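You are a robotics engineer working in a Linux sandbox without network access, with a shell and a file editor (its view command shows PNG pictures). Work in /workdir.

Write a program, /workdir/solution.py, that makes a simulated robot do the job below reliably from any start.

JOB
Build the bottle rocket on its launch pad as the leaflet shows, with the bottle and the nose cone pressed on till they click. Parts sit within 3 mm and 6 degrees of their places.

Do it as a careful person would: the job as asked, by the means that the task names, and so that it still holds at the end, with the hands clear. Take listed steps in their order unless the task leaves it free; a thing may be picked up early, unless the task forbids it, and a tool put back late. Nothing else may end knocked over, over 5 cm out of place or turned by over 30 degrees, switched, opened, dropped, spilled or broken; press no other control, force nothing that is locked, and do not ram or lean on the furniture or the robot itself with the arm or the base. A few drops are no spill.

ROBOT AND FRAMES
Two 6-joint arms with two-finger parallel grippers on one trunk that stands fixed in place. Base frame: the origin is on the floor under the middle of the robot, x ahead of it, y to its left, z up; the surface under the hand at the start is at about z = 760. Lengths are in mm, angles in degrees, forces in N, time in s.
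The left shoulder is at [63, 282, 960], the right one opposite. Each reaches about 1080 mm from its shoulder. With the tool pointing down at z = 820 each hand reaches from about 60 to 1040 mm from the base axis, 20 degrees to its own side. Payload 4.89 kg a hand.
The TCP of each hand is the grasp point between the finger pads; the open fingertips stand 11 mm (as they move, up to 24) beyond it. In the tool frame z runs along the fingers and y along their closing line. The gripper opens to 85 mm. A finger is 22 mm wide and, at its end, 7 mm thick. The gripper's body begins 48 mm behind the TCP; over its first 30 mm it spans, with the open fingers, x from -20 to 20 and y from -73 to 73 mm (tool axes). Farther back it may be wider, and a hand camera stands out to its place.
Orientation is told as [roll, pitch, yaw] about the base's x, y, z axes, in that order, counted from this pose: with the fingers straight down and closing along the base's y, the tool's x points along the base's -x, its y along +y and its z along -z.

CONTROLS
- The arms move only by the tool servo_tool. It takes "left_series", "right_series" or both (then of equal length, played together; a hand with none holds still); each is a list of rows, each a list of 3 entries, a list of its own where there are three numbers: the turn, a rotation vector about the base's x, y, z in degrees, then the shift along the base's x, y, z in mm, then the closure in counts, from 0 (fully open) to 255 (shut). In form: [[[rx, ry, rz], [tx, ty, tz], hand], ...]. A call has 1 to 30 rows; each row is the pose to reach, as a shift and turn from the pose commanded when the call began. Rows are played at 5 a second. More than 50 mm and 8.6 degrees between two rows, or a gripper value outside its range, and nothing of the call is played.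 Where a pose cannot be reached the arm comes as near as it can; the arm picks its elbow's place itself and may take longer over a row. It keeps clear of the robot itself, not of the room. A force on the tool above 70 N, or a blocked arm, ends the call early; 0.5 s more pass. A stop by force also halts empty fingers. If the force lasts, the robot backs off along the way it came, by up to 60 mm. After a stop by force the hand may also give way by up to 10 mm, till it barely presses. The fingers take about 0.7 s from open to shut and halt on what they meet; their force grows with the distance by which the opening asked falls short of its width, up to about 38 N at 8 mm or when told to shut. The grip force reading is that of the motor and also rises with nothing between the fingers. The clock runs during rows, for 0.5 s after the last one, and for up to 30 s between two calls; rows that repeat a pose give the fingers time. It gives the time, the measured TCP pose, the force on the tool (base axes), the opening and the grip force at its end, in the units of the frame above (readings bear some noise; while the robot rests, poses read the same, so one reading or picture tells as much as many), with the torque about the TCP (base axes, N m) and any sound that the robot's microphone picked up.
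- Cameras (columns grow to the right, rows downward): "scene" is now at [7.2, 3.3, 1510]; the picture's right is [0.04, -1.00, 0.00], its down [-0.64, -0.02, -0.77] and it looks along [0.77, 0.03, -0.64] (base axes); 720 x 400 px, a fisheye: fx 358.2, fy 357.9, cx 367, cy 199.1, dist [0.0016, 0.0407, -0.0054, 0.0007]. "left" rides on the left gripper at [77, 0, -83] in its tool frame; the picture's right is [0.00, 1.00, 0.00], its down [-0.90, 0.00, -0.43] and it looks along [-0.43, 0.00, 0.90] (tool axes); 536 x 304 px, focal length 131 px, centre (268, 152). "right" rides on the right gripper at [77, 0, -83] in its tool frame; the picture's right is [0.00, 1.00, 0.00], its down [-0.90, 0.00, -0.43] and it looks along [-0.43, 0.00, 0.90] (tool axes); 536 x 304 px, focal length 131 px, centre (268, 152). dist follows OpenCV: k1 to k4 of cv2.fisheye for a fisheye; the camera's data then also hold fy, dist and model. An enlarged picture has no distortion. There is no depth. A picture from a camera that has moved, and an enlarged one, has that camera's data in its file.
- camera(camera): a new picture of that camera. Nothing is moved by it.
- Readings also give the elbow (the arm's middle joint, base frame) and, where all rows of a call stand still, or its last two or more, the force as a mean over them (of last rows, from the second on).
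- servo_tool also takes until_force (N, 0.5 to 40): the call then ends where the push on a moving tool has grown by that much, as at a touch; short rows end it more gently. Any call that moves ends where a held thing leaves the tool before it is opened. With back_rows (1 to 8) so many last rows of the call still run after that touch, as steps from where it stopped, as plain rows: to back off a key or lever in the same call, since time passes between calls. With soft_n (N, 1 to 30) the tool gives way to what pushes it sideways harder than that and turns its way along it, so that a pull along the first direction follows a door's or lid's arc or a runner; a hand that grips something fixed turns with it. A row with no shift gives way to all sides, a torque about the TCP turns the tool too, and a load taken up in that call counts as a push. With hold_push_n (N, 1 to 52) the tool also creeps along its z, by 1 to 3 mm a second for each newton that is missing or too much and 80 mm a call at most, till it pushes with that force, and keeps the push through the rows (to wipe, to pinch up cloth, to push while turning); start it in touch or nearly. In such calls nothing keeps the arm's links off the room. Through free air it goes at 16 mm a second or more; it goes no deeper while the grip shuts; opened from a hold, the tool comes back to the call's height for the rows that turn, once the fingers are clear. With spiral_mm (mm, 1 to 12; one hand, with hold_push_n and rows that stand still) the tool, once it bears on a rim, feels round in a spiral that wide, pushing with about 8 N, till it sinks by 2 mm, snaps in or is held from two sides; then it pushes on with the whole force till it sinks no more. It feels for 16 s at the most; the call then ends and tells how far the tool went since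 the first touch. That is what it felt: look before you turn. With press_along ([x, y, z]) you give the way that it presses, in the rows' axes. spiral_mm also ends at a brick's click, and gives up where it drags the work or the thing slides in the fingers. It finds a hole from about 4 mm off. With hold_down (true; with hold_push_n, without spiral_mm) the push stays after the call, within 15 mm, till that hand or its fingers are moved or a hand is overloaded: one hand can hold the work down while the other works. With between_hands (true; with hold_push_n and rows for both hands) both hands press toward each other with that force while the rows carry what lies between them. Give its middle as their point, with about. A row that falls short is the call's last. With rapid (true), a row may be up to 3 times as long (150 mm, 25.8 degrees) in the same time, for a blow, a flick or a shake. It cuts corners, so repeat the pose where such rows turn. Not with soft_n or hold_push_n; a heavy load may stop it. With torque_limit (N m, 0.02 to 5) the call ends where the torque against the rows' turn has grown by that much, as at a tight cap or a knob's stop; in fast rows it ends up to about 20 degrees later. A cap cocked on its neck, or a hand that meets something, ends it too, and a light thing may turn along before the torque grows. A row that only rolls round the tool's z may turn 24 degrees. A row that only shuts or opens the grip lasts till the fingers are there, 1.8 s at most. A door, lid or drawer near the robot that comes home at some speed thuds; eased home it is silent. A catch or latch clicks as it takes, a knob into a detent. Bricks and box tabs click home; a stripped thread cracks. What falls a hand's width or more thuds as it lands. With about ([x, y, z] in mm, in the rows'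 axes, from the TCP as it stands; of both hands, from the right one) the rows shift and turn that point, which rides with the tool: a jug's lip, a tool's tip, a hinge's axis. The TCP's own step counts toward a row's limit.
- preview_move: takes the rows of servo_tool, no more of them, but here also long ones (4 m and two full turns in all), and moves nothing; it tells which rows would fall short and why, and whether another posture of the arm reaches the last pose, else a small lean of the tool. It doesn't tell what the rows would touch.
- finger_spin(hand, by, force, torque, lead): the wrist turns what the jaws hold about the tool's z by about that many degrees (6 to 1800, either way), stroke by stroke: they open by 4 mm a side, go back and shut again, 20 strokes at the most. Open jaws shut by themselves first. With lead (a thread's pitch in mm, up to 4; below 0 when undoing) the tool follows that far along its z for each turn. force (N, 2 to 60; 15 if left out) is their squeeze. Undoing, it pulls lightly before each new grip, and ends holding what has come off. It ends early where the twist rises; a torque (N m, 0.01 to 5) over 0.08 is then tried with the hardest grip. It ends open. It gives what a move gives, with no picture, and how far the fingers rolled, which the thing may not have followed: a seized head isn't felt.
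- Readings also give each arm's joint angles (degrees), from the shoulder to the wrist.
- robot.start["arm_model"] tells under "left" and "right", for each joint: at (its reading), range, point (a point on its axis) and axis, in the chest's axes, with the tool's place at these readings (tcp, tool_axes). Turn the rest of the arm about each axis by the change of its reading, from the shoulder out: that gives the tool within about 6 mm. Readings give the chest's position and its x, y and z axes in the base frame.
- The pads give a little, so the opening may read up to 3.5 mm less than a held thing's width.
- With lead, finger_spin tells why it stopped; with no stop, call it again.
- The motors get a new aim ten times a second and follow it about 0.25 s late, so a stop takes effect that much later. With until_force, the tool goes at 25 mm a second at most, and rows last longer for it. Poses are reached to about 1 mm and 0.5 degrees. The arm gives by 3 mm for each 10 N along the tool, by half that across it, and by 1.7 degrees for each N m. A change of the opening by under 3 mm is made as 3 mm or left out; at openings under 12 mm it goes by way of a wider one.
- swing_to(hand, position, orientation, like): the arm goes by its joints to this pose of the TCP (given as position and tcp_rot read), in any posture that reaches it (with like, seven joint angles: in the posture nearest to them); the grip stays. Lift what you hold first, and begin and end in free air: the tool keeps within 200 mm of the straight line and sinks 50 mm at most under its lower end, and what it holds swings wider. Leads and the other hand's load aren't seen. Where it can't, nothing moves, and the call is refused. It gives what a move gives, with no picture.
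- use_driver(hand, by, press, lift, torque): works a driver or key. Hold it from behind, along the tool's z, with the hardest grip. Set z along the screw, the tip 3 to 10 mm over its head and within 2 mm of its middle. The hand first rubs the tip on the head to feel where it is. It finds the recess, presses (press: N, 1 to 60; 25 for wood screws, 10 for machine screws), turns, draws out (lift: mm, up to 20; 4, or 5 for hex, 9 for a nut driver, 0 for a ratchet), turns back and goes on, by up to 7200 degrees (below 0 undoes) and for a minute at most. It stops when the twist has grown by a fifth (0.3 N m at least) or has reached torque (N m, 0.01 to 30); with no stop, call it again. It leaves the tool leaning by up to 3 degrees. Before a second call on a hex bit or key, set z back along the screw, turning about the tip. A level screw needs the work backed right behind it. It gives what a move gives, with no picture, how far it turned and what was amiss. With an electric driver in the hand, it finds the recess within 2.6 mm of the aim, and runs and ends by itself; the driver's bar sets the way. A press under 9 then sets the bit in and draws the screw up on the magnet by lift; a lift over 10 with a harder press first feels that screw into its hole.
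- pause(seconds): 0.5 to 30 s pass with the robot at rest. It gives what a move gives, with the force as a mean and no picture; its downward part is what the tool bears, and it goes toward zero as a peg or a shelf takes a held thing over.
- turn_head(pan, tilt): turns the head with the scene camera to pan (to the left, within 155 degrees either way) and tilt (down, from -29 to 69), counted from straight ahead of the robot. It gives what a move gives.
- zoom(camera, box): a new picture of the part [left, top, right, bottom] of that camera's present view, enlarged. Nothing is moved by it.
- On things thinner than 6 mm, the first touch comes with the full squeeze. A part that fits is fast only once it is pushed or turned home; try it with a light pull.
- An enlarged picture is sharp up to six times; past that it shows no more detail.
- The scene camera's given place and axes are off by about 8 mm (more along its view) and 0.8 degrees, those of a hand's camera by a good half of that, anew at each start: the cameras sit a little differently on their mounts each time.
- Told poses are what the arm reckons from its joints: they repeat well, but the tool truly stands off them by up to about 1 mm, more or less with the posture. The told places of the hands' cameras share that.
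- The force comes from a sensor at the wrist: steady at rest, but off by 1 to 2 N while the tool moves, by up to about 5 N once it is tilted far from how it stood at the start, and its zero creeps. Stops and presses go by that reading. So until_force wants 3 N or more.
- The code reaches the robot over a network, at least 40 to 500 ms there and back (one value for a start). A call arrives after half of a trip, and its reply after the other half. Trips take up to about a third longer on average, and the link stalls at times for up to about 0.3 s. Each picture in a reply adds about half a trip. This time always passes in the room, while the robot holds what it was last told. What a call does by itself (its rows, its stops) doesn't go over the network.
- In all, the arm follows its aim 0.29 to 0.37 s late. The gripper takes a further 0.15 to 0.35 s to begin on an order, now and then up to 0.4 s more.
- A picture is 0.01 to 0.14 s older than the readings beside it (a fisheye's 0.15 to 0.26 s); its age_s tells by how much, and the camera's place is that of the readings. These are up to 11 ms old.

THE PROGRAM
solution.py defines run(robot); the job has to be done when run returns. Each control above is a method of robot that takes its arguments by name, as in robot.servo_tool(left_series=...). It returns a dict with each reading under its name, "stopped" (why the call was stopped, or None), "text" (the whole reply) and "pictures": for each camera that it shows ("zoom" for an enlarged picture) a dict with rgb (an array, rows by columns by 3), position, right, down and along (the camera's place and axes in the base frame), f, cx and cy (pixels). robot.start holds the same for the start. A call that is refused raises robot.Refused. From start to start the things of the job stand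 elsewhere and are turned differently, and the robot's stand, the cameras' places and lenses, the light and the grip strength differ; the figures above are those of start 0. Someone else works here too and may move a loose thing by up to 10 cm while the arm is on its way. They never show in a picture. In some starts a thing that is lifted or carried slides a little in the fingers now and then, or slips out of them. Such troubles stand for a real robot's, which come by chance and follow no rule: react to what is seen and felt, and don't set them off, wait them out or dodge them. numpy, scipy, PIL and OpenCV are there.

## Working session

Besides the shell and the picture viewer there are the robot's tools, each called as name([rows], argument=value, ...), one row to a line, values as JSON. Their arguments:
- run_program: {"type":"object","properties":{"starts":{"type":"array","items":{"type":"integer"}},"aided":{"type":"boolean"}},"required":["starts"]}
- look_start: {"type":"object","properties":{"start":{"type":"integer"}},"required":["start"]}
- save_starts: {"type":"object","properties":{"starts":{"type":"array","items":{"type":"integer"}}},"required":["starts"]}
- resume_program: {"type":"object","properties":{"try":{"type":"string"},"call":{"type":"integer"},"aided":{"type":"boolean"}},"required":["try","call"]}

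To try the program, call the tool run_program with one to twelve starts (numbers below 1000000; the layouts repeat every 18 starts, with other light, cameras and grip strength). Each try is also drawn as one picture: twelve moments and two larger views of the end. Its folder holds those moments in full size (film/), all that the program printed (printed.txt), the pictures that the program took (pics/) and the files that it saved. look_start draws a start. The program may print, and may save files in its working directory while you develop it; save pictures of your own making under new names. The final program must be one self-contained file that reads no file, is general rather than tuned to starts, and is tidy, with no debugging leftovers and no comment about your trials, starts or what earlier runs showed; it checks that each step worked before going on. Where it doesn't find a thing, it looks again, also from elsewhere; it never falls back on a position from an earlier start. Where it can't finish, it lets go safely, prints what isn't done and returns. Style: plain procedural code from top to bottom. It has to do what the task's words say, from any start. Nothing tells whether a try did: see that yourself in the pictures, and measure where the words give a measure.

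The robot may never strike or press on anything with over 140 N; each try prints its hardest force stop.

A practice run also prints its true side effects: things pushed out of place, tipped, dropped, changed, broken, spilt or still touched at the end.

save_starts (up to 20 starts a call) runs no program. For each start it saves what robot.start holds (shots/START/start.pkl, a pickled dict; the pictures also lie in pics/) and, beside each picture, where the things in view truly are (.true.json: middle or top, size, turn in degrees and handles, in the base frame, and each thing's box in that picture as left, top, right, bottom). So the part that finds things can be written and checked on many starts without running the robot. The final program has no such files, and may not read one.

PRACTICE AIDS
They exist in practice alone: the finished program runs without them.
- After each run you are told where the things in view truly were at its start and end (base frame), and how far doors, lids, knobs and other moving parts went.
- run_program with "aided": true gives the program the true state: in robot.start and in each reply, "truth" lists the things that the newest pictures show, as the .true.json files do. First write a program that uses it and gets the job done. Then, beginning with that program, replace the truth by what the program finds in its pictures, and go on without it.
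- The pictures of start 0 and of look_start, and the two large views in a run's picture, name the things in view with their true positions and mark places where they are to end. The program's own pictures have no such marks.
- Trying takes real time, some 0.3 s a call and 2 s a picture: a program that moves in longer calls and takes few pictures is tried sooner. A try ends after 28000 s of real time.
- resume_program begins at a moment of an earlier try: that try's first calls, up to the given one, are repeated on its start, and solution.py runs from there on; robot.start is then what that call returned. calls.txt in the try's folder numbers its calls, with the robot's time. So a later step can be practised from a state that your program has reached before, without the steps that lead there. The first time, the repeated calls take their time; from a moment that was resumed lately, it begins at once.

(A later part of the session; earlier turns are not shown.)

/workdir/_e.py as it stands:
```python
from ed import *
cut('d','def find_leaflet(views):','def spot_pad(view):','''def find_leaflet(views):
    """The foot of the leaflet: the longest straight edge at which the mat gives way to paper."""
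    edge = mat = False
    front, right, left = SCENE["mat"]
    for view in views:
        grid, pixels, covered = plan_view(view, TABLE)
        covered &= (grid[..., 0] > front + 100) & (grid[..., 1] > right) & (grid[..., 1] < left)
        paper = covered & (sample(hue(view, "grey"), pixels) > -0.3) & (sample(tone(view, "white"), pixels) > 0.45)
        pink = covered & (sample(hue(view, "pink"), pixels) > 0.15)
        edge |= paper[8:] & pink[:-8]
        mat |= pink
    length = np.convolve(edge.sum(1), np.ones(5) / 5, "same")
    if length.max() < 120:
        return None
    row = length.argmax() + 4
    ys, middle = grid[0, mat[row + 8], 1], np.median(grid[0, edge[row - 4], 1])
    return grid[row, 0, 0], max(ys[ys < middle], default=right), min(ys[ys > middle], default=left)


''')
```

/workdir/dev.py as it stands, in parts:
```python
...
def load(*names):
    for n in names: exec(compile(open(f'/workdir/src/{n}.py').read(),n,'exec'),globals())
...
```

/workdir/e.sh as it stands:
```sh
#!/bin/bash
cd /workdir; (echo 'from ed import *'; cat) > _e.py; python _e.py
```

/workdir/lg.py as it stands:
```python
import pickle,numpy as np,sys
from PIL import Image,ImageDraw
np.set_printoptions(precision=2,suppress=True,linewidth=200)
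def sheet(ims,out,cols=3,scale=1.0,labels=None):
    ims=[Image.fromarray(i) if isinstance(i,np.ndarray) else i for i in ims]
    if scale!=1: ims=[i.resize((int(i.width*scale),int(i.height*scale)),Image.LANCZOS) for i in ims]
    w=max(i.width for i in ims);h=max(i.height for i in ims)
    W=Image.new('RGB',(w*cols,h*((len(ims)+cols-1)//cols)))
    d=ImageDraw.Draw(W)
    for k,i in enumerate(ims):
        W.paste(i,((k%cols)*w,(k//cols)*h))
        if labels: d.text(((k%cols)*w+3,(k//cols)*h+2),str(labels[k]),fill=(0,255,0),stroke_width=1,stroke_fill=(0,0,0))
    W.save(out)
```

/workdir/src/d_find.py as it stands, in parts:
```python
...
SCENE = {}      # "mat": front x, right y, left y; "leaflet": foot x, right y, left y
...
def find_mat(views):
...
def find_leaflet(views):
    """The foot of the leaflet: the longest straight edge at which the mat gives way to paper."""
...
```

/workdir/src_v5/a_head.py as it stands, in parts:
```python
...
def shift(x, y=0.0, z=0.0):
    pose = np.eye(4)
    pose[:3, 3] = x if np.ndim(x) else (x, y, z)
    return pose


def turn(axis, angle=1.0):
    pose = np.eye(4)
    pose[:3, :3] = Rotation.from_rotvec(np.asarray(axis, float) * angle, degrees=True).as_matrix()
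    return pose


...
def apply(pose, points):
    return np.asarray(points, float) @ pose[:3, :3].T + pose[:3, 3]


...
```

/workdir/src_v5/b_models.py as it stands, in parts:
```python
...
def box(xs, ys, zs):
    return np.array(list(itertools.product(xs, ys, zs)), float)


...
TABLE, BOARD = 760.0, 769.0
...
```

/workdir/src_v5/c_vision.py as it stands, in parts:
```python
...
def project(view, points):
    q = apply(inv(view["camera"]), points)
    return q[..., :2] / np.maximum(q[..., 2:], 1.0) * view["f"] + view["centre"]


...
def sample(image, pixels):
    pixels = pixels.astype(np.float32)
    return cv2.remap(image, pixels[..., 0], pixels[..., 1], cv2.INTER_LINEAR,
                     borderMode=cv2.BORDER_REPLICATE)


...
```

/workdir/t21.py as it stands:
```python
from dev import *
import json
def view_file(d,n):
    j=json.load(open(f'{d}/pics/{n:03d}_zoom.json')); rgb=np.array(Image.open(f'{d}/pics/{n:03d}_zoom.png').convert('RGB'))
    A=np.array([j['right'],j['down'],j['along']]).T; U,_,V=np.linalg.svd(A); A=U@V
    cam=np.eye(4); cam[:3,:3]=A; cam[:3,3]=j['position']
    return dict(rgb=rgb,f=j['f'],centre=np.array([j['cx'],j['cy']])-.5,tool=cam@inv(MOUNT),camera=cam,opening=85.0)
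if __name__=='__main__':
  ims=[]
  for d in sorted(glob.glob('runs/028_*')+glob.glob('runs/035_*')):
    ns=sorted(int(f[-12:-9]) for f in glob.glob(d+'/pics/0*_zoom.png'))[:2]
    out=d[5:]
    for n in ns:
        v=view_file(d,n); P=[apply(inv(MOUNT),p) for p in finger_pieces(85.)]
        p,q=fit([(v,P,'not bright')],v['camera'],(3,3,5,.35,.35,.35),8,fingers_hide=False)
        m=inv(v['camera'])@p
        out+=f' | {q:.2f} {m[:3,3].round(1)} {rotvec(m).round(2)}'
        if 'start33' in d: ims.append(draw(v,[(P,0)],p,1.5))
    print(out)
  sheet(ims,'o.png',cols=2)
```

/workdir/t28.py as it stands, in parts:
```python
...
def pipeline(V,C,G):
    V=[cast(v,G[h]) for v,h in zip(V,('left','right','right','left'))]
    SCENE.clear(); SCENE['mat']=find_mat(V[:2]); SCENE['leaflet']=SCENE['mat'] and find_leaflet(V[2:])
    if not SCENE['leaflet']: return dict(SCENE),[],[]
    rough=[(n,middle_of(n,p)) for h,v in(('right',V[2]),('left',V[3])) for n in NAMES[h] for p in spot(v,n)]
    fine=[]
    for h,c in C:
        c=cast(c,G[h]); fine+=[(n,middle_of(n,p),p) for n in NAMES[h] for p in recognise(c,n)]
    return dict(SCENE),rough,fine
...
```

```bash
cd /workdir && cat src/b_models* src/g_plan* src/h_handle*
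```

```text
# ---------------------------------------------------------------- the parts and the gripper

def box(xs, ys, zs):
    return np.array(list(itertools.product(xs, ys, zs)), float)


def lathe(*profile):
    """A round convex body from pairs of radius and height."""
    a = np.linspace(0, 2 * np.pi, 48, endpoint=False)
    return np.vstack([np.c_[r * np.cos(a), r * np.sin(a), np.full(len(a), z)] for r, z in profile])


def four_times(pieces):
    return [apply(turn(Z, a), piece) for a in (0, 90, 180, 270) for piece in pieces]


def fingertip(opening):
    """How far the finger pads reach beyond the TCP."""
    return 24.6 - 13.5 * (opening / 85.0) ** 2.5


def finger_pieces(opening):
    half, tip, pieces = opening / 2 + 0.1, fingertip(opening), []
    corner = [(6.2 + 4.75 * np.cos(a), 4.75 - 4.75 * np.sin(a)) for a in np.linspace(0, np.pi / 2, 5)]
    back = ((3, 6.4), (12, 6.4), (13.55, 11.7), (13.55, 36), (3, 36))
    for side in (1, -1):
        pieces.append(np.array([(e * x, side * (half + y), tip - z) for x, z in corner + [(10.95, 36)]
                                for y in (0, 6.6) for e in (1, -1)]))
        pieces.append(np.array([(x, side * (half + y), tip - z) for y, z in back for x in (6.9, -6.9)]))
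    return pieces


TABLE, BOARD = 760.0, 769.0
MOUNT = shift(77, 0, -83) @ turn(Y, -25.5) @ turn(Z, 90)

# Each part's frame has its origin at the foot of the part as it stands in the rocket, z up.
DECK = 28.9
PAD = [lathe((62, 0), (62, DECK - 2.7), (59.3, DECK)), lathe((10, DECK), (10, 83), (8, 85))]
PEG_TOP = [lathe((8.1, 85))]
SLOT = [box((19, 29.33), (s * 5.43, s * 7.88), (43.45,)) for s in (1, -1)] \
    + [box((26.95, 29.33), (s * 3.06, s * 7.88), (43.45,)) for s in (1, -1)] \
    + [box((19, 21), (-7.88, 7.88), (43.45,))]
COLLAR_TOP = [lathe((20.6, 45))] + four_times(SLOT)
BORE = [lathe((13.9, 42.6))]
COLLAR_FOOT = [lathe((20.6, 0))] + four_times([box((19, 29.33), (-7.88, 7.88), (0,))])
PEG_HOLE = [lathe((10.7, 0))]
END_FOR_END = shift(0, 0, 45) @ turn(X, 180)
COLLAR = [lathe((20.6, 0), (20.6, 45))] + four_times([box((19, 29.33), (-7.88, 7.88), (0, 43.45))])
# A fin's origin is under the middle of its spine; x points to its tip.
FIN = [box((-2.4, 2.4), (-4.8, 4.8), (0, 40.4)),
       np.array([(x, y, z) for x, z in ((1.4, 3), (1.9, 40.4), (16, 62), (49.9, 20.1), (49.9, 0))
                 for y in (-2.4, 2.4)])]
CONE = [lathe((28.55, 0), (28.55, 20), (28.1, 30), (26.3, 40), (23.3, 50), (19.5, 58), (15.3, 64),
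              (11.1, 68), (7.3, 70.5), (0, 72))]
LABEL_RADIUS, LABEL_ENDS = 26.4, (60.0, 125.0)
LABEL = [lathe(*[(LABEL_RADIUS, z) for z in LABEL_ENDS])]
BOTTLE = [lathe((14, 0), (14, 25)), lathe((14, 25), (LABEL_RADIUS, 52), (LABEL_RADIUS, 147))]
SHAPES = {"pad": PAD, "collar": COLLAR, "fin": FIN, "bottle": BOTTLE, "cone": CONE}
# The ways, in a part's frame, that point down when it rests on a level surface.
FOOTINGS = {"collar": [-Z, Z, *lathe((1, 0))[::6]], "fin": [-Z, (0.05, 1, 0), (0.05, -1, 0)],
            "bottle": [], "cone": [-Z]}

# For keeping clear, everything is a set of balls: rows of x, y, z and radius.
BALLS = {
    "pad": np.array([(0, 0, z, 11) for z in (45, 60, 75)] + [(0, 0, 0, 40)]
                    + [(*p, 17) for p in lathe((47, 14))[::3]] + [(*p, 7) for p in lathe((56, 23))]),
    "collar": np.array([(0, 0, 22, 27)] + [(*p, 10) for p in lathe((21, 9), (21, 22), (21, 36))[::12]]),
    "fin": np.array([(x, 0, z, 6) for x, z in ((1, 5), (1, 20), (1, 36), (9, 46), (16, 56), (26, 43),
                                               (36, 30), (45, 18), (45, 5), (23, 5), (18, 28))]),
    "holder": np.array([(x, y, 8, 5) for x in (13, 19, 25, 31, 37) for y in (-3, 3)]),
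    "bottle": np.array([(0, 0, 10, 14), (0, 0, 25, 16), (0, 0, 42, 21)]
                       + [(0, 0, z, 27) for z in (62, 77, 92, 107, 122)] + [(*p, 10) for p in lathe((16, 138))[::6]]),
    "cone": np.array([(0, 0, 10, 30), (0, 0, 26, 29), (0, 0, 40, 26), (0, 0, 54, 18)]),
}


def gripper_balls(opening):
    half, tip = opening / 2, fingertip(opening)
    side = [(x, half + 3, tip - z, 5) for x in (-6.5, 6.5) for z in (5, 14, 24, 34)]
    side += [(0, half + 8, tip - z, 7.5) for z in (13, 23, 33)]
    side += [(0, half + 13, tip - 44, 13), (0, half + 17, tip - 58, 16), (0, half / 2 + 33, -70, 20),
             (0, 20, -70, 21)]
    body = [(0, 0, -105, 42), (0, 0, -150, 45), (0, 0, -195, 48), (79, 0, -92, 27), (55, 0, -115, 18)]
    return np.array(side + [(x, -y, z, r) for x, y, z, r in side] + body)


def balls_at(pose, balls):
    return np.c_[apply(pose, balls[:, :3]), balls[:, 3]]


# ---------------------------------------------------------------- choosing grips

# Each step: the hand, what the part goes on, and its place on that.
STEPS = {
    "collar": ("left", "pad", shift(0, 0, DECK)),
    "red fin on the left": ("left", "collar", turn(Z, 90) @ shift(24, 0, 3)),
    "red fin on the right": ("left", "collar", turn(Z, -90) @ shift(24, 0, 3)),
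    "yellow fin in front": ("left", "collar", turn(Z, 180) @ shift(24, 0, 3)),
    "yellow fin at the back": ("left", "collar", shift(24, 0, 3)),
    "bottle": ("right", "collar", shift(0, 0, 29.5)),
    "cone": ("right", "bottle", shift(0, 0, 124.5)),
}
TURNS = {"collar": range(0, 360, 90), "fin": [0], "bottle": range(0, 360, 10), "cone": range(0, 360, 15)}
WIDTH = {"collar": 58.7, "fin": 4.7, "bottle": 52.8, "cone": 57.1}
DEPTH = {"collar": 56.1, "fin": 40.5, "bottle": 26.5, "cone": 22.5}         # how far a part slides on
JUST_CLEAR = {"collar": 36.0, "fin": 48.0, "bottle": 50.0, "cone": 70.0}    # the open hand's way back off it
# Where a lying fin can be held by its edges: the closing line's angle to its foot, its middle x and z, the width.
ACROSS_FIN = ((0, 23.75, 12, 52.3), (39, 18.3, 16.8, 53.3), (90, 15, 31.5, 60.0))
FAILED_GRIPS = []


def part_of(step):
    return " ".join(step.split()[:2])


def place_of(step):
    _, base, place = STEPS[step]
    return (shift(BUILT["pad"][:3, 3]) if base == "pad" else BUILT[base]) @ place


def building_grips(kind):
    """Grips with which a part can be set in: a cost, the tool's pose in the part's frame, the width."""
    if kind == "collar":
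        grips = [(lean / 6, shift(0, 0, 36) @ pointing(0, lean)) for lean in (0, 12, 24, 34)]
    elif kind == "fin":
        grips = [(abs(lean) / 6, shift(x, 0, 48) @ pointing(0, lean))
                 for x, lean in ((21, 0), (21, 6), (21, 12), (21, 24), (21, 34), (24, -6), (26, -12))]
    elif kind == "cone":
        grips = [(abs(lean - 25) / 6, shift(0, 0, z) @ pointing(0, lean))
                 for z, lean in ((31, 12), (28, 25), (26, 37), (24, 48), (23, 60))]
    else:
        grips = [(abs(lean - 62) / 5 + abs(z - 102) / 8, shift(0, 0, z) @ pointing(0, lean) @ shift(0, 0, -9))
                 for lean in (50, 60, 70, 78, 88) for z in (74, 88, 102, 116, 128) if lean > 50 or z > 104]
    return [(cost, grip, WIDTH[kind]) for cost, grip in grips]


def tip_at(point, tool, opening, way):
    """The tool, turned as it is, with the part of its fingers that is farthest that way at the point."""
    corners = apply(tool, np.vstack(finger_pieces(opening)[::2]))
    ahead = corners @ way
    return shift(point - corners[ahead > ahead.max() - 0.3].mean(0)) @ tool


def handling_grips(kind):
    """Grips with which a part that lies badly can be lifted and put down better."""
    if kind == "fin":
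        grips = [(0, shift(24, 0, 32) @ pointing(yaw, lean) @ shift(0, 0, -16), WIDTH[kind])
                 for yaw in (0, 180) for lean in range(-165, 181, 15)]
        for side, flip in itertools.product((1, -1), (0, 180)):
            for lean in (35, 45, 55, 65):
                tool = pointing(90 * side, lean) @ turn(Z, flip)
                point = (23.75, 2 * side, 7 + 12.4 * np.sin(np.radians(lean)))
                grips.append((abs(lean - 55) / 10, tip_at(point, tool, 52.3, side * Y), 52.3))
            for (angle, x, z, width), lean in itertools.product(ACROSS_FIN, (90, 70, 110, 50, 130)):
                tool = turn(Y, -angle) @ pointing(90 * side, lean) @ turn(Z, flip)
                grips.append((angle / 10 + abs(lean - 90) / 5, tip_at((x, 2 * side, z), tool, width, side * Y), width))
        return grips
    height, yaw, width = {"collar": (24, 45, 52.6), "bottle": (92, 0, 52.8), "cone": (22, 0, 57.1)}[kind]
    grips = building_grips(kind)
    for lean, flip in itertools.product((35, 50, 65, 90, 120) + (150, 180) * (kind == "collar"), (0, 180)):
        grips.append((0, shift(0, 0, height) @ pointing(yaw, lean) @ turn(Z, flip) @ shift(0, 0, -9), width))
        if kind == "collar" and lean <= 120:
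            grips.append((5, tip_at((-20.5, 0, 22), pointing(0, lean) @ turn(Z, flip), 15.8, X), 15.8))
    return grips


def merit(hand, poses, balls, others):
    """How well the arm fits at all these tool poses; minus infinity if it does not."""
    spare, gap = np.min([room(hand, pose, balls, others) for pose in poses], axis=0)
    if spare < 3 or gap < -5:
        return -np.inf
    return min(spare, 35) / 2 + min(gap, 4) * 4 + min(gap, 12) - abs(arm_at(hand, poses[0])[1]) / 35


def is_alike(a, b):
    """Whether two tool poses put the fingers in about the same places, either way round."""
    return norm((a - b)[:3, 3]) < 15 and min(abs(a[:3, 1] @ b[:3, 1]), a[:3, 2] @ b[:3, 2]) > 0.9


def best_pick(hand, name, pose, grip, width):
    """The merit of the best turn of the grip about a loose part, and the grip so turned."""
    kind, others, options = kind_of(name), obstacles(hand, pose), []
    balls = np.vstack([gripper_balls(width + 18), gripper_balls(width)])
    for angle in TURNS[kind]:
        tool = pose @ turn(Z, angle) @ grip
        failures = sum(is_alike(tool, bad) for bad in FAILED_GRIPS)
        if tool[2, 2] < -0.15 and failures < 2:
            way = [tool, tool @ shift(0, 0, -30), tool @ shift(0, 0, -JUST_CLEAR[kind] - 25), raised(tool, 60)]
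            ease = merit(hand, way, balls, others) - 20 * abs(tool[2, 1]) - 40 * failures
            options.append((ease, turn(Z, angle) @ grip))
    return best_of(options)


def best_turn(hand, step, held):
    """The merit of the best turn of the held part about its place, and that turn."""
    kind = kind_of(step)
    balls, others = gripper_balls(WIDTH[kind] + 6), obstacles(hand)
    tools = [(place_of(step) @ turn(Z, angle) @ inv(held), angle) for angle in TURNS[kind]]
    return best_of((merit(hand, [tool, raised(tool, DEPTH[kind] + 30)], balls, others), angle) for tool, angle in tools)


def best_rest(hand, name, pose, held, width):
    """The merit of the best way to put a held part on the bare table before the mat, and its pose there.

    Upright is best, but the bottle is laid on its side. Else a part stays turned as at that pose,
    or gets a quarter turn if that is head down, with its top toward the robot.
    """
    kind, balls, others, options = kind_of(name), gripper_balls(width + 18), obstacles(hand), []
    spots = [np.array([SCENE["mat"][0] - back, y * SIDE[hand], TABLE]) for back in (80, 150) for y in (110, 230)]
    spot = max(spots, key=lambda p: min((norm(others[:, :3] - p) - others[:, 3]).min(), 110))
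    lying = [pose] + [pose @ inv(held) @ turn(Y, angle) @ held for angle in (90, -90) if pose[2, 2] < -0.3]
    if kind == "bottle":
        lying = [swing(held[2, :3] * (1, 1, 0), -Z)]
    attitudes = [(40 - 120 * min(p[2, 2], 0), 180, turn(Z, -heading(p[:3, 2])) @ p) for p in lying]
    attitudes += [(0, 0, np.eye(4))] * (kind != "bottle")
    for (cost, best_yaw, attitude), yaw in itertools.product(attitudes, range(-180, 180, 30)):
        rest = turn(Z, best_yaw + yaw) @ attitude
        rest = shift(spot - (*middle_of(name, rest)[:2], lowest_point(name, rest))) @ rest
        tool = rest @ inv(held)
        if tool[2, 2] < -0.3:
            ease = merit(hand, [tool, raised(tool, 60), tool @ shift(0, 0, -70)], balls, others)
            options.append((ease - cost - abs(yaw) / 6, rest))
    return best_of(options)


def plan_step(hand, step):
    """The loose part to take for this step, the grip on it and its width; or None."""
    name, options = part_of(step), []
    for cost, grip, width in building_grips(kind_of(step)):
        at_place = best_turn(hand, step, inv(grip))
        for pose in LOOSE.get(name, []) if at_place else []:
            pick = best_pick(hand, name, pose, grip, width)
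            if pick:
                options.append((pick[0] + at_place[0] - cost, (pose, pick[1], width)))
    return (best_of(options) or (0, None))[1]


def plan_putting_right(hand, name, pose):
    """A grip, and its width, with which a part that lies badly can be put down better; or None."""
    options = []
    for cost, grip, width in handling_grips(kind_of(name)):
        pick = best_pick(hand, name, pose, grip, width)
        rest = pick and best_rest(hand, name, pose, inv(pick[1]), width)
        if rest:
            options.append((pick[0] + rest[0] - cost, (pick[1], width)))
    return (best_of(options) or (0, None))[1]


def plan_dragging(hand, name, pose):
    """The tool's pose on top of a lying part, and the shift that drags it to the most room; or None."""
    others, options = obstacles(hand, pose), []
    standing = others[others[:, 2] + others[:, 3] > BOARD + 3]
    for yaw, lean, way in itertools.product(range(-90, 91, 45), (0, 20), lathe((55, 0))[::3]):
        tool = tip_at(middle_of(name, pose) + 3 * Z, pointing(yaw, lean), 0, -Z)
        balls = np.vstack([gripper_balls(0), balls_at(inv(tool) @ raised(pose, 4), BALLS[kind_of(name)])])
        ease = min(merit(hand, [raised(tool, height) for height in (3, 50)], gripper_balls(0), others),
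                   merit(hand, [shift(way * part) @ tool for part in (0.4, 0.7, 1)], balls, others))
        end = middle_of(name, pose) + way
        free = min((norm(standing[:, :3] - end) - standing[:, 3]).min(), -behind_leaflet(end))
        options.append((ease + free, (tool, way)))
    return (best_of(options) or (0, None))[1]


# ---------------------------------------------------------------- taking and putting down

SQUEEZE = {"collar": 10.0, "fin": 10.0, "bottle": 7.3, "cone": 7.1}    # the opening asked, under the width
BOTTLE_LIGHTLY = 3.3        # loose enough for it to come off a peg without the board


def still_holds(hand):
    """Whether the part is between the fingers; if it is gone, it counts as missing."""
    if hand in HELD:
        LAST_SEEN[HELD[hand][0]] = tool_pose(hand)[:3, 3]
        if closure_for(opening_of(hand) - 2) >= CLOSURE[hand]:
            print(f"The {HELD.pop(hand)[0]} has slipped out of the fingers.")
    return hand in HELD


def let_go(robot, hand, width):
    """Open the fingers clear of that width and draw them straight back."""
    HELD.pop(hand, None)
    set_opening(robot, hand, width + 18)
    move(robot, hand, within_reach(hand, tool_pose(hand) @ shift(0, 0, -70)), 10)


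def take(robot, hand, name, pose, grip, width):
    """Take up the loose part at that pose. If that fails, the part counts as missing."""
    kind = kind_of(name)
    clear = grip @ shift(0, 0, -JUST_CLEAR[kind])
    set_opening(robot, hand, width + 18)
    stopped = travel(robot, hand, pose @ clear @ shift(0, 0, -35))
    FAILED_GRIPS.append(pose @ grip)
    forget(name, pose)
    if stopped or move(robot, hand, pose @ clear, 10, until_force=6):
        return False
    pose = see_again(robot, hand, name, pose)
    if pose is not None:
        move(robot, hand, pose @ clear @ shift(0, 0, 2))
        if move(robot, hand, pose @ grip, 5, until_force=5) and kind != "fin":
            grip = grip @ shift(0, 0, max((inv(pose @ grip) @ tool_pose(hand))[2, 3], -9))
        pose = see_again(robot, hand, name, pose)
    if pose is None or norm((pose @ grip - tool_pose(hand))[:3, 3]) > 6:
        move(robot, hand, within_reach(hand, tool_pose(hand) @ shift(0, 0, -60)), 10)
        return False
    move(robot, hand, pose @ grip, 2, until_force=5)
    set_opening(robot, hand, width - (BOTTLE_LIGHTLY if kind == "bottle" else SQUEEZE[kind]))
    if not -4 < opening_of(hand) - width < 5.5:
        let_go(robot, hand, width)
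        return False
    FAILED_GRIPS.pop()
    HELD[hand] = (name, inv(grip))
    move(robot, hand, raised(tool_pose(hand), 25), 2 if kind == "bottle" else 5)
    set_opening(robot, hand, width - SQUEEZE[kind])
    move(robot, hand, raised(tool_pose(hand), 35), 12)
    return still_holds(hand)


def measure_held(robot, hand, side_views=()):
    """Note how the part sits in the fingers now; it may have slid in them."""
    name, held = HELD[hand]
    view = look(robot, hand, middle_of(name, tool_pose(hand) @ held), 115)
    narrowed = min(1, (view["opening"] + 0.8) / WIDTH["bottle"]) if name == "bottle" else 1
    options = []
    for slid in range(-6, 37, 6):
        pose = raised(view["tool"] @ held, -slid)
        for reach in (5, 2):
            pose, share = measure([view, *side_views], name, pose, (3, 0.5, 4, 0.7, 5, 0.7), reach,
                                  inv(pose) @ view["tool"], narrowed=narrowed)
        options.append((share - norm((pose - view["tool"] @ held)[:3, 3]) / 300, pose))
    share, pose = best_of(options)
    report(view, side_views, name, view["tool"] @ held, pose, share)  # DEV
    if share > 0.35:
        HELD[hand] = (name, inv(view["tool"]) @ pose)
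    return share > 0.35


def put_down(robot, hand):
    """Put the held part on the bare table, upright if it can be."""
    name, held = HELD[hand]
    choice = best_rest(hand, name, tool_pose(hand) @ held, held, opening_of(hand))
    if choice is None:
        return
    rest = choice[1]
    if travel(robot, hand, raised(rest @ inv(held), 50)) or not still_holds(hand):
        return
    measure_held(robot, hand)
    tool = rest @ inv(HELD[hand][1])
    move(robot, hand, raised(tool, 8), 5, until_force=4)
    move(robot, hand, raised(tool, -6), 0.8, until_force=3)
    if still_holds(hand):
        let_go(robot, hand, opening_of(hand))


def drag_out(robot, hand, name, pose, tool, way):
    """Drag a part that no grip fits on toward more room, under the shut fingers."""
    set_opening(robot, hand, 0)
    stopped = travel(robot, hand, raised(tool, 50))
    forget(name, pose)
    if not stopped:
        if move(robot, hand, raised(tool, -6), 2, until_force=3):
            move(robot, hand, shift(way) @ tool_pose(hand), 2, hold_push_n=6)
        move(robot, hand, within_reach(hand, raised(tool_pose(hand), 60)), 10)


def look_on_rocket(robot, step):
    """A part that was lost over the rocket may have come to rest on it."""
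    hand, name, place = STEPS[step][0], part_of(step), place_of(step)
    if missing(name) and name in LAST_SEEN and norm((LAST_SEEN[name] - place[:3, 3])[:2]) < 60:
        depth = DEPTH[kind_of(step)]
        park(robot, OTHER[hand])
        set_opening(robot, hand, 85)
        examine(robot, hand, name, middle_of(name, raised(place, 0.7 * depth)), 0,
                [raised(place, height) for height in np.arange(0, depth + 10, 10)])


def fetch(robot, step):
    """Try to take up the step's part with a grip that lets it be set in, or to put right one that lies badly.

    Returns False if there is nothing to try.
    """
    hand, name = STEPS[step][0], part_of(step)
    look_on_rocket(robot, step)
    search(robot, hand, name)
    park(robot, OTHER[hand])
    fallen = [pose for pose in LOOSE.get(name, []) if "fin" in name and not is_upright(pose)]
    choice = None if fallen else plan_step(hand, step)
    if choice:
        take(robot, hand, name, *choice)
        return True
    for pose, helper in itertools.product(fallen or LOOSE.get(name, []), (hand, OTHER[hand])):
        park(robot, OTHER[helper])
        choice = plan_putting_right(helper, name, pose)
        if choice:
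            if take(robot, helper, name, pose, *choice):
                put_down(robot, helper)
            return not still_holds(helper)
    for pose, helper in itertools.product(fallen, (hand, OTHER[hand])):
        park(robot, OTHER[helper])
        choice = plan_dragging(helper, name, pose)
        if choice:
            drag_out(robot, helper, name, pose, *choice)
            return True
    return False
```

```bash
cd /workdir && cat src/i_build* t25.py dev.py
```

```text
# ---------------------------------------------------------------- setting a part in its place

PUSH = {"collar": 8.0, "fin": 12.0, "bottle": 6.0, "cone": 8.0}
CLICKS = ("bottle", "cone")


def covered_by(view, hand, load=True):
    """The pixels that the hand's fingers and its load take up."""
    area = area_of(view, finger_pieces(opening_of(hand)), tool_pose(hand), 1.5)
    if load and hand in HELD:
        name, held = HELD[hand]
        area |= area_of(view, SHAPES[kind_of(name)], tool_pose(hand) @ held, 1)
    return area


def measure_base(robot, step, seer):
    """Note where the part stands that this step's part goes on; the rest of the rocket goes with it."""
    hand, base, _ = STEPS[step]
    old = BUILT[base]
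    view = look(robot, seer, middle_of(base, old), {"pad": 150, "collar": 80, "bottle": 120}[base])
    view["covered"] = covered_by(view, hand)
    pose, share = measure([view], base, old, (3, 3, 0.7, 0.3, 0.3, 6), 5)
    pose, share = measure([view], base, pose, (2, 2, 0.3, 0.2, 0.2, 3), 2)
    if share > 0.4:
        moved = shift(*pose[:2, 3]) @ turn(Z, heading(pose[:3, 0]) - heading(old[:3, 0])) @ shift(*-old[:2, 3])
        BUILT.update({name: moved @ place for name, place in BUILT.items()})
        BUILT[base] = pose
    return share > 0.4


def watch_place(robot, step):
    """Bring the idle hand's camera beside the step's place. Returns whether the rocket is still there."""
    hand, base, _ = STEPS[step]
    top = BUILT[base][:3, 3] + (0, 0, np.vstack(SHAPES[base])[:, 2].max())
    set_opening(robot, OTHER[hand], 85)
    go_to_see(robot, OTHER[hand], top + (0, 0, 20), 260, 45 * SIDE[hand], 58)
    return measure_base(robot, step, OTHER[hand]) or measure_base(robot, step, hand)


def side_view(robot, step):
    """A picture of the step's place by the idle hand, brought into line with the working hand's."""
    hand, base, _ = STEPS[step]
    part = tool_pose(hand) @ HELD[hand][1] if hand in HELD else place_of(step)
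    ends = middle_of(base, BUILT[base]), middle_of(step, part)
    view = look(robot, OTHER[hand], np.mean(ends, 0), norm(ends[1] - ends[0]) + 80)
    view["covered"] = covered_by(view, hand)
    seen, share = measure([view], base, BUILT[base], (2, 2, 2, 0.1, 0.1, 0.1), 4)
    if share > 0.35:
        view["camera"] = shift((BUILT[base] - seen)[:3, 3]) @ view["camera"]
    view["covered"] = covered_by(view, hand, load=False)
    return view


def line_up(robot, step, angle):
    """Bring the held part just over its place. Returns whether it is there."""
    hand = STEPS[step][0]
    for _ in range(4):
        measure_base(robot, step, hand)
        if not (still_holds(hand) and measure_held(robot, hand, [side_view(robot, step)])):
            return False
        goal = raised(place_of(step) @ turn(Z, angle), DEPTH[kind_of(step)] + 6)
        error = norm((tool_pose(hand) @ HELD[hand][1] - goal)[:3, 3] * (1, 1, 0.2))
        if error < 0.8:
            break
        move(robot, hand, goal @ inv(HELD[hand][1]), 5, until_force=5)
    return error < 2.5


def height_over(step):
    """How far the held part still is above its place."""
    hand = STEPS[step][0]
    return (tool_pose(hand) @ HELD[hand][1] - place_of(step))[2, 3]


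def slide_on(robot, step, angle):
    """Lower the lined-up part till it sits, feeling for the way in if it catches. Returns whether it went on."""
    hand, kind = STEPS[step][0], kind_of(step)
    move(robot, hand, raised(place_of(step) @ turn(Z, angle) @ inv(HELD[hand][1]), 3), 1.2, until_force=5)
    if still_holds(hand) and height_over(step) > 7:
        measure_held(robot, hand, [side_view(robot, step)])
    if still_holds(hand) and height_over(step) > 7:
        AIM.pop(hand, None)
        call(robot, "servo_tool", **{hand + "_series": [[[0, 0, 0], [0, 0, 0], CLOSURE[hand]]] * 3},
             hold_push_n=8, spiral_mm=4, press_along=[0, 0, -1])
    if not still_holds(hand) or height_over(step) > DEPTH[kind] - 10:
        return False
    move(robot, hand, raised(tool_pose(hand), -height_over(step) - 16), 1, until_force=PUSH[kind])
    return True


def square_up(robot, step):
    """Turn the collar back, by the held fin in its slot, if it has been turned on its peg."""
    hand = STEPS[step][0]
    if measure_base(robot, step, hand) and abs(heading(BUILT["collar"][:3, 0])) > 2.5:
        axis = shift(BUILT["collar"][:3, 3])
        move(robot, hand, axis @ turn(Z, -heading(BUILT["collar"][:3, 0])) @ inv(axis) @ tool_pose(hand), 2)
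        measure_base(robot, step, hand)


def set_in(robot, step):
    """Carry the held part to its place. Returns whether it has left the hand there."""
    hand, kind = STEPS[step][0], kind_of(step)
    choice = best_turn(hand, step, HELD[hand][1])
    if choice is None:
        return False
    over = within_reach(hand, raised(place_of(step) @ turn(Z, choice[1]) @ inv(HELD[hand][1]), DEPTH[kind] + 40))
    travel(robot, hand, over)
    lost = not still_holds(hand)
    if norm((over - tool_pose(hand))[:3, 3]) > 10:
        return False
    if not watch_place(robot, step):
        park(robot, hand)
        find_pad(robot, OTHER[hand])
        park(robot, OTHER[hand])
        return False
    if lost or line_up(robot, step, choice[1]) and slide_on(robot, step, choice[1]) or not still_holds(hand):
        if kind == "fin" and still_holds(hand):
            square_up(robot, step)
        let_go(robot, hand, WIDTH[kind])
        return True
    move(robot, hand, within_reach(hand, raised(tool_pose(hand), 35)), 5)
    return False


def press_down(robot, step, pose, forces):
    """Press on the top of the part at that pose with the shut fingers, harder each time till it clicks."""
    hand = STEPS[step][0]
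    corners = apply(pose, np.vstack(SHAPES[kind_of(step)]))
    top = corners[corners[:, 2] > corners[:, 2].max() - 2].mean(0)
    balls, others, options = gripper_balls(0), obstacles(hand), []
    for yaw, lean in itertools.product(range(-40, 61, 20), (0, 10, 20, 30)):
        tool = tip_at(top, pointing(-SIDE[hand] * yaw, lean), 0, -Z)
        ease = merit(hand, [raised(tool, 14), raised(tool, 40)], balls, others)
        options.append((ease - lean / 5 - abs(yaw - 20) / 40, tool))
    choice = best_of(options)
    if choice is None or travel(robot, hand, raised(choice[1], 30)):
        return
    set_opening(robot, hand, 0)
    tool = choice[1]
    if move(robot, hand, raised(tool, (place_of(step) - pose)[2, 3] - 10), 2, until_force=4):
        for force in forces:
            if "snap" not in SOUNDS:
                move(robot, hand, raised(tool_pose(hand), -force), force / 28, until_force=force)
    move(robot, hand, raised(tool, 30), 10)


def pose_at_place(robot, step):
    """The pose of the step's part if both hands' cameras show it upright at or over its place; else None."""
    hand, name, place = STEPS[step][0], part_of(step), place_of(step)
    views, options = [look(robot, hand, middle_of(name, place), 130), side_view(robot, step)], []
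    for height in range(0, int(DEPTH[kind_of(step)]), 8):
        pose, share = measure(views, name, raised(place, height), (2, 2, 4, 2, 2, 2), 5,
                              shift(middle_of(name, np.eye(4))))
        options.append((share - height / 300, pose))
    share, pose = best_of(options)
    print("SITS", step, (pose - place)[:3, 3], rotvec(inv(place) @ pose), round(share, 2))  # DEV
    if share > 0.35 and norm((pose - place)[:2, 3]) < 4 and norm(rotvec(inv(place) @ pose)) < 6:
        return pose
    return None


def seat(robot, step):
    """See that the part that was let go is at its place, and press it home. Returns whether it is home."""
    for forces in ((21, 28, 35), (35, 45), ()):
        pose = pose_at_place(robot, step)
        if pose is None:
            break
        BUILT[step] = pose
        if "snap" in SOUNDS if step in CLICKS else (pose - place_of(step))[2, 3] < 2.5:
            BUILT[step] = place_of(step)
            return True
        if forces:
            press_down(robot, step, pose, forces if step in CLICKS else (PUSH[kind_of(step)],))
    BUILT.pop(step, None)
    return False


def carry_out(robot, step):
    """Do one step of the leaflet and check it. Returns whether it is done."""
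    hand, misses = STEPS[step][0], 0
    for _ in range(24):
        if not still_holds(hand):
            misses = 0
            if not fetch(robot, step):
                return False
            continue
        SOUNDS.clear()
        if set_in(robot, step):
            if seat(robot, step):
                return True
        elif still_holds(hand):
            misses += 1
            if misses >= 3:
                put_down(robot, hand)
    return False


def run(robot):
    READINGS.update(robot.start)
    undone = list(STEPS)
    try:
        if get_bearings(robot):
            while undone and carry_out(robot, undone[0]):
                undone.pop(0)
        else:
            print("The mat, the leaflet or the launch pad was not found.")
    except robot.Refused as refusal:
        print("A call was refused:", refusal)
    for hand in SIDE:
        if still_holds(hand):
            put_down(robot, hand)
        park(robot, hand)
    print("Not done: " + ", ".join(undone) if undone else "The rocket is built.")
from t21 import *
import dev
load('d_find'); from dev import *
def survey_views(d):
    ns=sorted(int(f[-12:-9]) for f in glob.glob(d+'/pics/0[01]*_zoom.png'))
    V=[view_file(d,n) for n in ns[:8]]
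    wide=[k for k,v in enumerate(V) if v['f']<140]
    M={}
    for h,v in zip(('left','right'),V[:2]):
        P=[apply(inv(MOUNT),p) for p in finger_pieces(85.)]
        q,p=best_of((lambda r:(r[1]-norm(o)/200,r[0]))(fit([(v,P,'not bright')],v['camera']@shift(o),(3,3,5,.35,.35,.35),8,fingers_hide=False)) for o in box((0,),(0,5,-5),(0,9,-9)))
        M[h]=MOUNT@inv(p)@v['camera']
    k=wide[0]; out=V[k:k+4]
    for v,h in zip(out,('left','right','right','left')): v['camera']=v['tool']@M[h]
    return out
if __name__=='__main__':
  D={}
  for d in sorted(sum((glob.glob(f'runs/{r}_*') for r in ('033','034','035','037','038')),[])):
    D[d[5:]]=survey_views(d)
  pickle.dump(D,open('surveys.pkl','wb'))
import pickle,sys,glob
import numpy as np
from lg import sheet
from PIL import Image
def load(*names):
    for n in names: exec(compile(open(f'/workdir/src/{n}.py').read(),n,'exec'),globals())
load('a_head','b_models','c_vision')
def mkview(l,mount=None):
    c=l['pic']; A=np.array([c['right'],c['down'],c['along']]).T
    U,_,V=np.linalg.svd(A); A=U@V
    tool=np.eye(4); tool[:3,:3]=A@MOUNT[:3,:3].T; tool[:3,3]=l['pose'][0]
    return dict(rgb=c['rgb'],f=c['f'],centre=np.array([c['cx'],c['cy']])-.5,tool=tool,camera=tool@(MOUNT if mount is None else mount),opening=l.get('w',85.))
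def draw(view,layers,pose,k=2,im=None,col=(0,255,0)):
    if im is None: im=cv2.resize(view['rgb'],None,fx=k,fy=k,interpolation=cv2.INTER_CUBIC)
    for pieces,c in layers:
        P,n=outline(view,pieces,pose)
        if not len(P): continue
        hid=hidden_by_fingers(view,apply(pose,P))
        for (u,v),h in zip(project(view,apply(pose,P)),hid):
            cv2.circle(im,(int(round((u+.5)*k-.5)),int(round((v+.5)*k-.5))),0 if k<2 else 1,(0,255,255) if h else col,-1)
    return im
np.set_printoptions(precision=2,suppress=True,linewidth=200)
def calib(l):
    v=mkview(l); P=[apply(inv(MOUNT),p) for p in finger_pieces(v['opening'])]
    p,q=fit([v],[(P,'not bright')],v['camera'],(3,3,5,.35,.35,.35),8,fingers_hide=False)
    return MOUNT@inv(inv(v['camera'])@p)
def dataset(d):
    L=pickle.load(open(f'runs/{d}/log.pkl','rb')); T=[t for l in L for t in (l.get('truth') or [])]
    if d.startswith('004'):
        J=pickle.load(open('joint.pkl','rb')); M={h:MOUNT@shift(J[d,h][:3])@turn(J[d,h][3:]) for h in('left','right')}
    else: M={h:calib([l for l in L if l['tag']=='finger' and l['hand']==h][0]) for h in('left','right')}
    V=[]
    for l in L:
        if 'hand' in l:
            v=mkview(l,M[l['hand']]); v['tag']=l['tag']; v['hand']=l['hand']; v['truth']=l['truth']; V.append(v)
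    return V,T
DS=['004_start15']+[f'005_start{s}' for s in (1,2,4,8)]
```

```bash
cd /workdir && cat > t29.py <<'EOF'
from t25 import *
import dev
load('d_find'); from dev import *
D=pickle.load(open('surveys.pkl','rb'))
rows=[]
for k,V in D.items():
    SCENE.clear(); SCENE['mat']=find_mat(V[:2]); SCENE['leaflet']=find_leaflet(V[2:])
    foot,right,left=SCENE['leaflet']
    for v,h in zip(V[2:],'RL'):
        pts=box([0],np.arange(right+5,left-5,4),np.arange(5,150,4)); pts[:,0]=foot+pts[:,2]*np.tan(np.radians(30)); pts[:,2]+=TABLE
        px=project(v,pts); ok=((px>0)&(px<(535,303))).all(1)
        c=sample(v['rgb'],px[ok][None])[0].astype(float)
        c=c[c.min(1)>=np.percentile(c.min(1),60)]
        m=np.median(c,0)
        pts=box(np.arange(SCENE['mat'][0]-120,SCENE['mat'][0]-20,5),np.arange(-200,200,5),[TABLE]); px=project(v,pts); ok=((px>0)&(px<(535,303))).all(1)
        t=np.median(sample(v['rgb'],px[ok][None])[0].astype(float),0)
        rows.append([*np.log(m[[0,2]]/m[1]),*np.log(t[[0,2]]/t[1]),m.max(),len(c)])
        if k[:3]=='038': print(k,h,m,t,np.array(rows[-1]))
rows=np.array(rows); print(rows.mean(0),rows.std(0)); print((rows[:,:2]-rows[:,2:4]).std(0)); print(rows.min(0),rows.max(0))
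EOF
python t29.py
```

```text
038_start54 R [229. 213. 210.] [204. 169. 135.] [   0.07   -0.01    0.19   -0.22  229.   1548.  ]
038_start54 L [218. 196. 192.] [193. 156. 124.] [   0.11   -0.02    0.21   -0.23  218.   1560.  ]
038_start55 R [245. 222. 207.] [216. 175. 131.] [   0.1    -0.07    0.21   -0.29  245.   1542.  ]
038_start55 L [225. 207. 203.] [198. 163. 130.] [   0.08   -0.02    0.19   -0.23  225.   1555.  ]
038_start56 R [231. 212. 206.] [189. 155. 121.] [   0.09   -0.03    0.2    -0.25  231.   1555.  ]
038_start56 L [247. 221. 209.] [199. 161. 122.] [   0.11   -0.06    0.21   -0.28  247.   1557.  ]
038_start57 R [243. 231. 230.] [204. 174. 139.] [   0.05   -0.      0.16   -0.22  243.   1545.  ]
038_start57 L [211. 222. 229.] [176. 166. 139.] [  -0.05    0.03    0.06   -0.18  229.   1563.  ]
038_start58 R [221. 213. 220.] [190. 164. 138.] [   0.04    0.03    0.15   -0.17  221.   1578.  ]
038_start58 L [199. 193. 201.] [173. 151. 127.] [   0.03    0.04    0.14   -0.17  201.   1585.  ]
038_start59 R [232. 220. 211.] [196. 164. 127.] [   0.05   -0.04    0.18   -0.26  232.   1571.  ]
038_start59 L [210. 219. 221.] [179. 167. 137.] [  -0.04    0.01    0.07   -0.2   221.   1543.  ]
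038_start60 R [215. 201. 205.] [190. 159. 132.] [   0.07    0.02    0.18   -0.19  215.   1579.  ]
038_start60 L [255. 254. 255.] [248. 204. 168.] [   0.      0.      0.2    -0.19  255.   1564.  ]
038_start61 R [242. 216. 207.] [207. 164. 127.] [   0.11   -0.04    0.23   -0.26  242.   1572.  ]
038_start61 L [253. 230. 221.] [222. 179. 140.] [   0.1    -0.04    0.22   -0.25  253.   1539.  ]
038_start62 R [254. 229. 209.] [177. 141. 103.] [   0.1    -0.09    0.23   -0.31  254.   1564.  ]
038_start62 L [243. 219. 212.] [169. 136. 106.] [   0.1    -0.03    0.22   -0.25  243.   1585.  ]
038_start63 R [207. 197. 196.] [181. 154. 123.] [   0.05   -0.01    0.16   -0.22  207.   1551.  ]
038_start63 L [234. 220. 212.] [205. 171. 134.] [   0.06   -0.04    0.18   -0.24  234.   1556.  ]
038_start64 R [255. 254. 255.] [245. 197. 160.] [   0.      0.      0.22   -0.21  255.   1552.  ]
038_start64 L [254. 235. 236.] [219. 180. 146.] [   0.08    0.      0.2    -0.21  254.   1568.  ]
038_start65 R [232. 211. 197.] [185. 149. 112.] [   0.09   -0.07    0.22   -0.29  232.   1557.  ]
038_start65 L [218. 205. 195.] [182. 152. 118.] [   0.06   -0.05    0.18   -0.25  218.   1553.  ]
[   0.07   -0.03    0.19   -0.24  227.1  1569.8 ] [ 0.04  0.03  0.04  0.04 17.25 25.84]
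[0.02 0.01]
[  -0.05   -0.1     0.06   -0.32  183.   1539.  ] [   0.14    0.06    0.26   -0.15  255.   1661.  ]
```

```bash
cd /workdir && cp -r src src_v5b && ./e.sh <<'EOF'
rep('d','''def spot_pad(view):''','''def colour_gains(view):
    """The gains that take out the camera's colour cast, by which the leaflet's paper is a warm white."""
    foot, right, left = SCENE["leaflet"]
    page = apply(shift(foot, 0, TABLE) @ turn(Y, 30), box([0], np.arange(right + 5, left - 5, 4), range(5, 170, 4)))
    colours = sample(view["rgb"], project(view, page)[None])[0]
    paper = np.median(colours[colours.min(1) >= np.percentile(colours.min(1), 60)], 0)
    gains = np.array([1.07, 1, 0.97]) * paper.mean() / np.maximum(paper, 1)
    return np.clip(gains, 0.8, 1.25) if paper.min() < 250 else np.ones(3)


def spot_pad(view):''')
EOF
sed -e "s/^    rough=\[/    if WB:\n        W={h:colour_gains(v) for h,v in(('right',V[2]),('left',V[3]))}; V=V[:2]+[cast(V[2],W['right']),cast(V[3],W['left'])]\n    else: W={h:1 for h in NAMES}\n    rough=[/" -e "s/c=cast(c,G\[h\]);/c=cast(cast(c,G[h]),W[h]);/" -e "s/^KEYS=/WB=int(sys.argv[1])\nKEYS=/" t28.py > t30.py; nproc; (time python t30.py 1) > wb1.txt 2>&1; cat wb1.txt | cut -c1-200
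```

```text
2
035_start31 base9
035_start31 ['close-red fin'] L[0.91 0.87 0.85] R[1.06 1.09 1.18]
035_start31 ['close-red fin'] L[1.01 0.99 1.  ] R[1.04 0.96 1.05]
035_start31 ['scene[ 679. -343.  341.][ 682. -346.  336.][ 881. -256.  171.]'] L[0.94 0.86 0.82] R[0.92 0.87 1.01]
035_start35 base9
035_start37 base9
035_start37 ['wide-red fin'] L[0.77 0.82 0.85] R[1.05 1.11 1.21]
035_start37 ['wide-red fin'] L[0.89 0.88 0.84] R[0.81 0.81 0.78]
035_start37 ['wide-red fin'] L[1.12 1.1  1.05] R[1.02 0.96 0.94]
035_start37 ['wide-red fin'] L[1.13 1.05 1.15] R[1.11 1.14 1.07]
035_start40 base9
035_start40 ['wide-red fin'] L[0.97 0.95 0.97] R[0.94 0.91 0.97]
037_start42 base9
037_start42 ['wide-red fin'] L[0.97 0.92 0.96] R[1.15 1.07 0.96]
037_start42 ['wide-red fin'] L[0.91 0.96 0.98] R[1.08 1.03 1.08]
037_start42 ['wide-red fin'] L[0.87 0.97 0.94] R[0.84 0.79 0.9 ]
037_start42 ['wide-red fin'] L[0.92 1.03 1.14] R[1.   1.03 1.04]
037_start44 base9
037_start44 ['close-yellow fin'] L[1.19 1.2  1.1 ] R[1.01 0.96 0.96]
037_start46 base9
037_start49 base9
037_start53 base9
037_start53 ['wide-red fin'] L[1.19 1.05 1.06] R[1.13 1.16 1.28]
037_start53 ['wide-red fin'] L[1.26 1.21 1.22] R[0.93 0.95 0.97]
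037_start53 ['wide-red fin'] L[0.82 0.74 0.76] R[0.86 0.81 0.77]
037_start53 ['wide-red fin'] L[0.9  0.88 0.85] R[0.94 0.89 0.79]
038_start55 base9
038_start55 ['wide-red fin'] L[1.15 1.05 1.16] R[1.15 1.08 1.03]
038_start55 ['wide-red fin'] L[1.1  1.12 1.21] R[1.11 1.16 1.26]
038_start55 ['wide-red fin'] L[0.97 0.92 0.86] R[0.81 0.8  0.88]
038_start55 ['wide-red fin'] L[0.97 0.93 0.93] R[1.11 1.   1.12]
038_start58 base9
038_start60 base9
038_start60 ['wide-red fin', 'wide-yellow fin'] L[1.02 1.05 1.12] R[1.1  1.11 1.05]
038_start60 ['wide-red fin'] L[1.07 1.05 1.01] R[1.16 1.06 1.  ]
038_start60 ['wide-red fin'] L[0.91 0.98 0.94] R[1.38 1.34 1.3 ]
038_start60 ['wide-red fin'] L[1.16 1.14 1.14] R[0.91 0.91 0.9 ]
038_start62 base9
038_start64 base9
038_start64 ['wide-yellow fin'] L[1.15 1.15 1.24] R[1.11 1.15 1.05]

real	5m52.926s
user	11m0.518s
sys	0m27.900s
```

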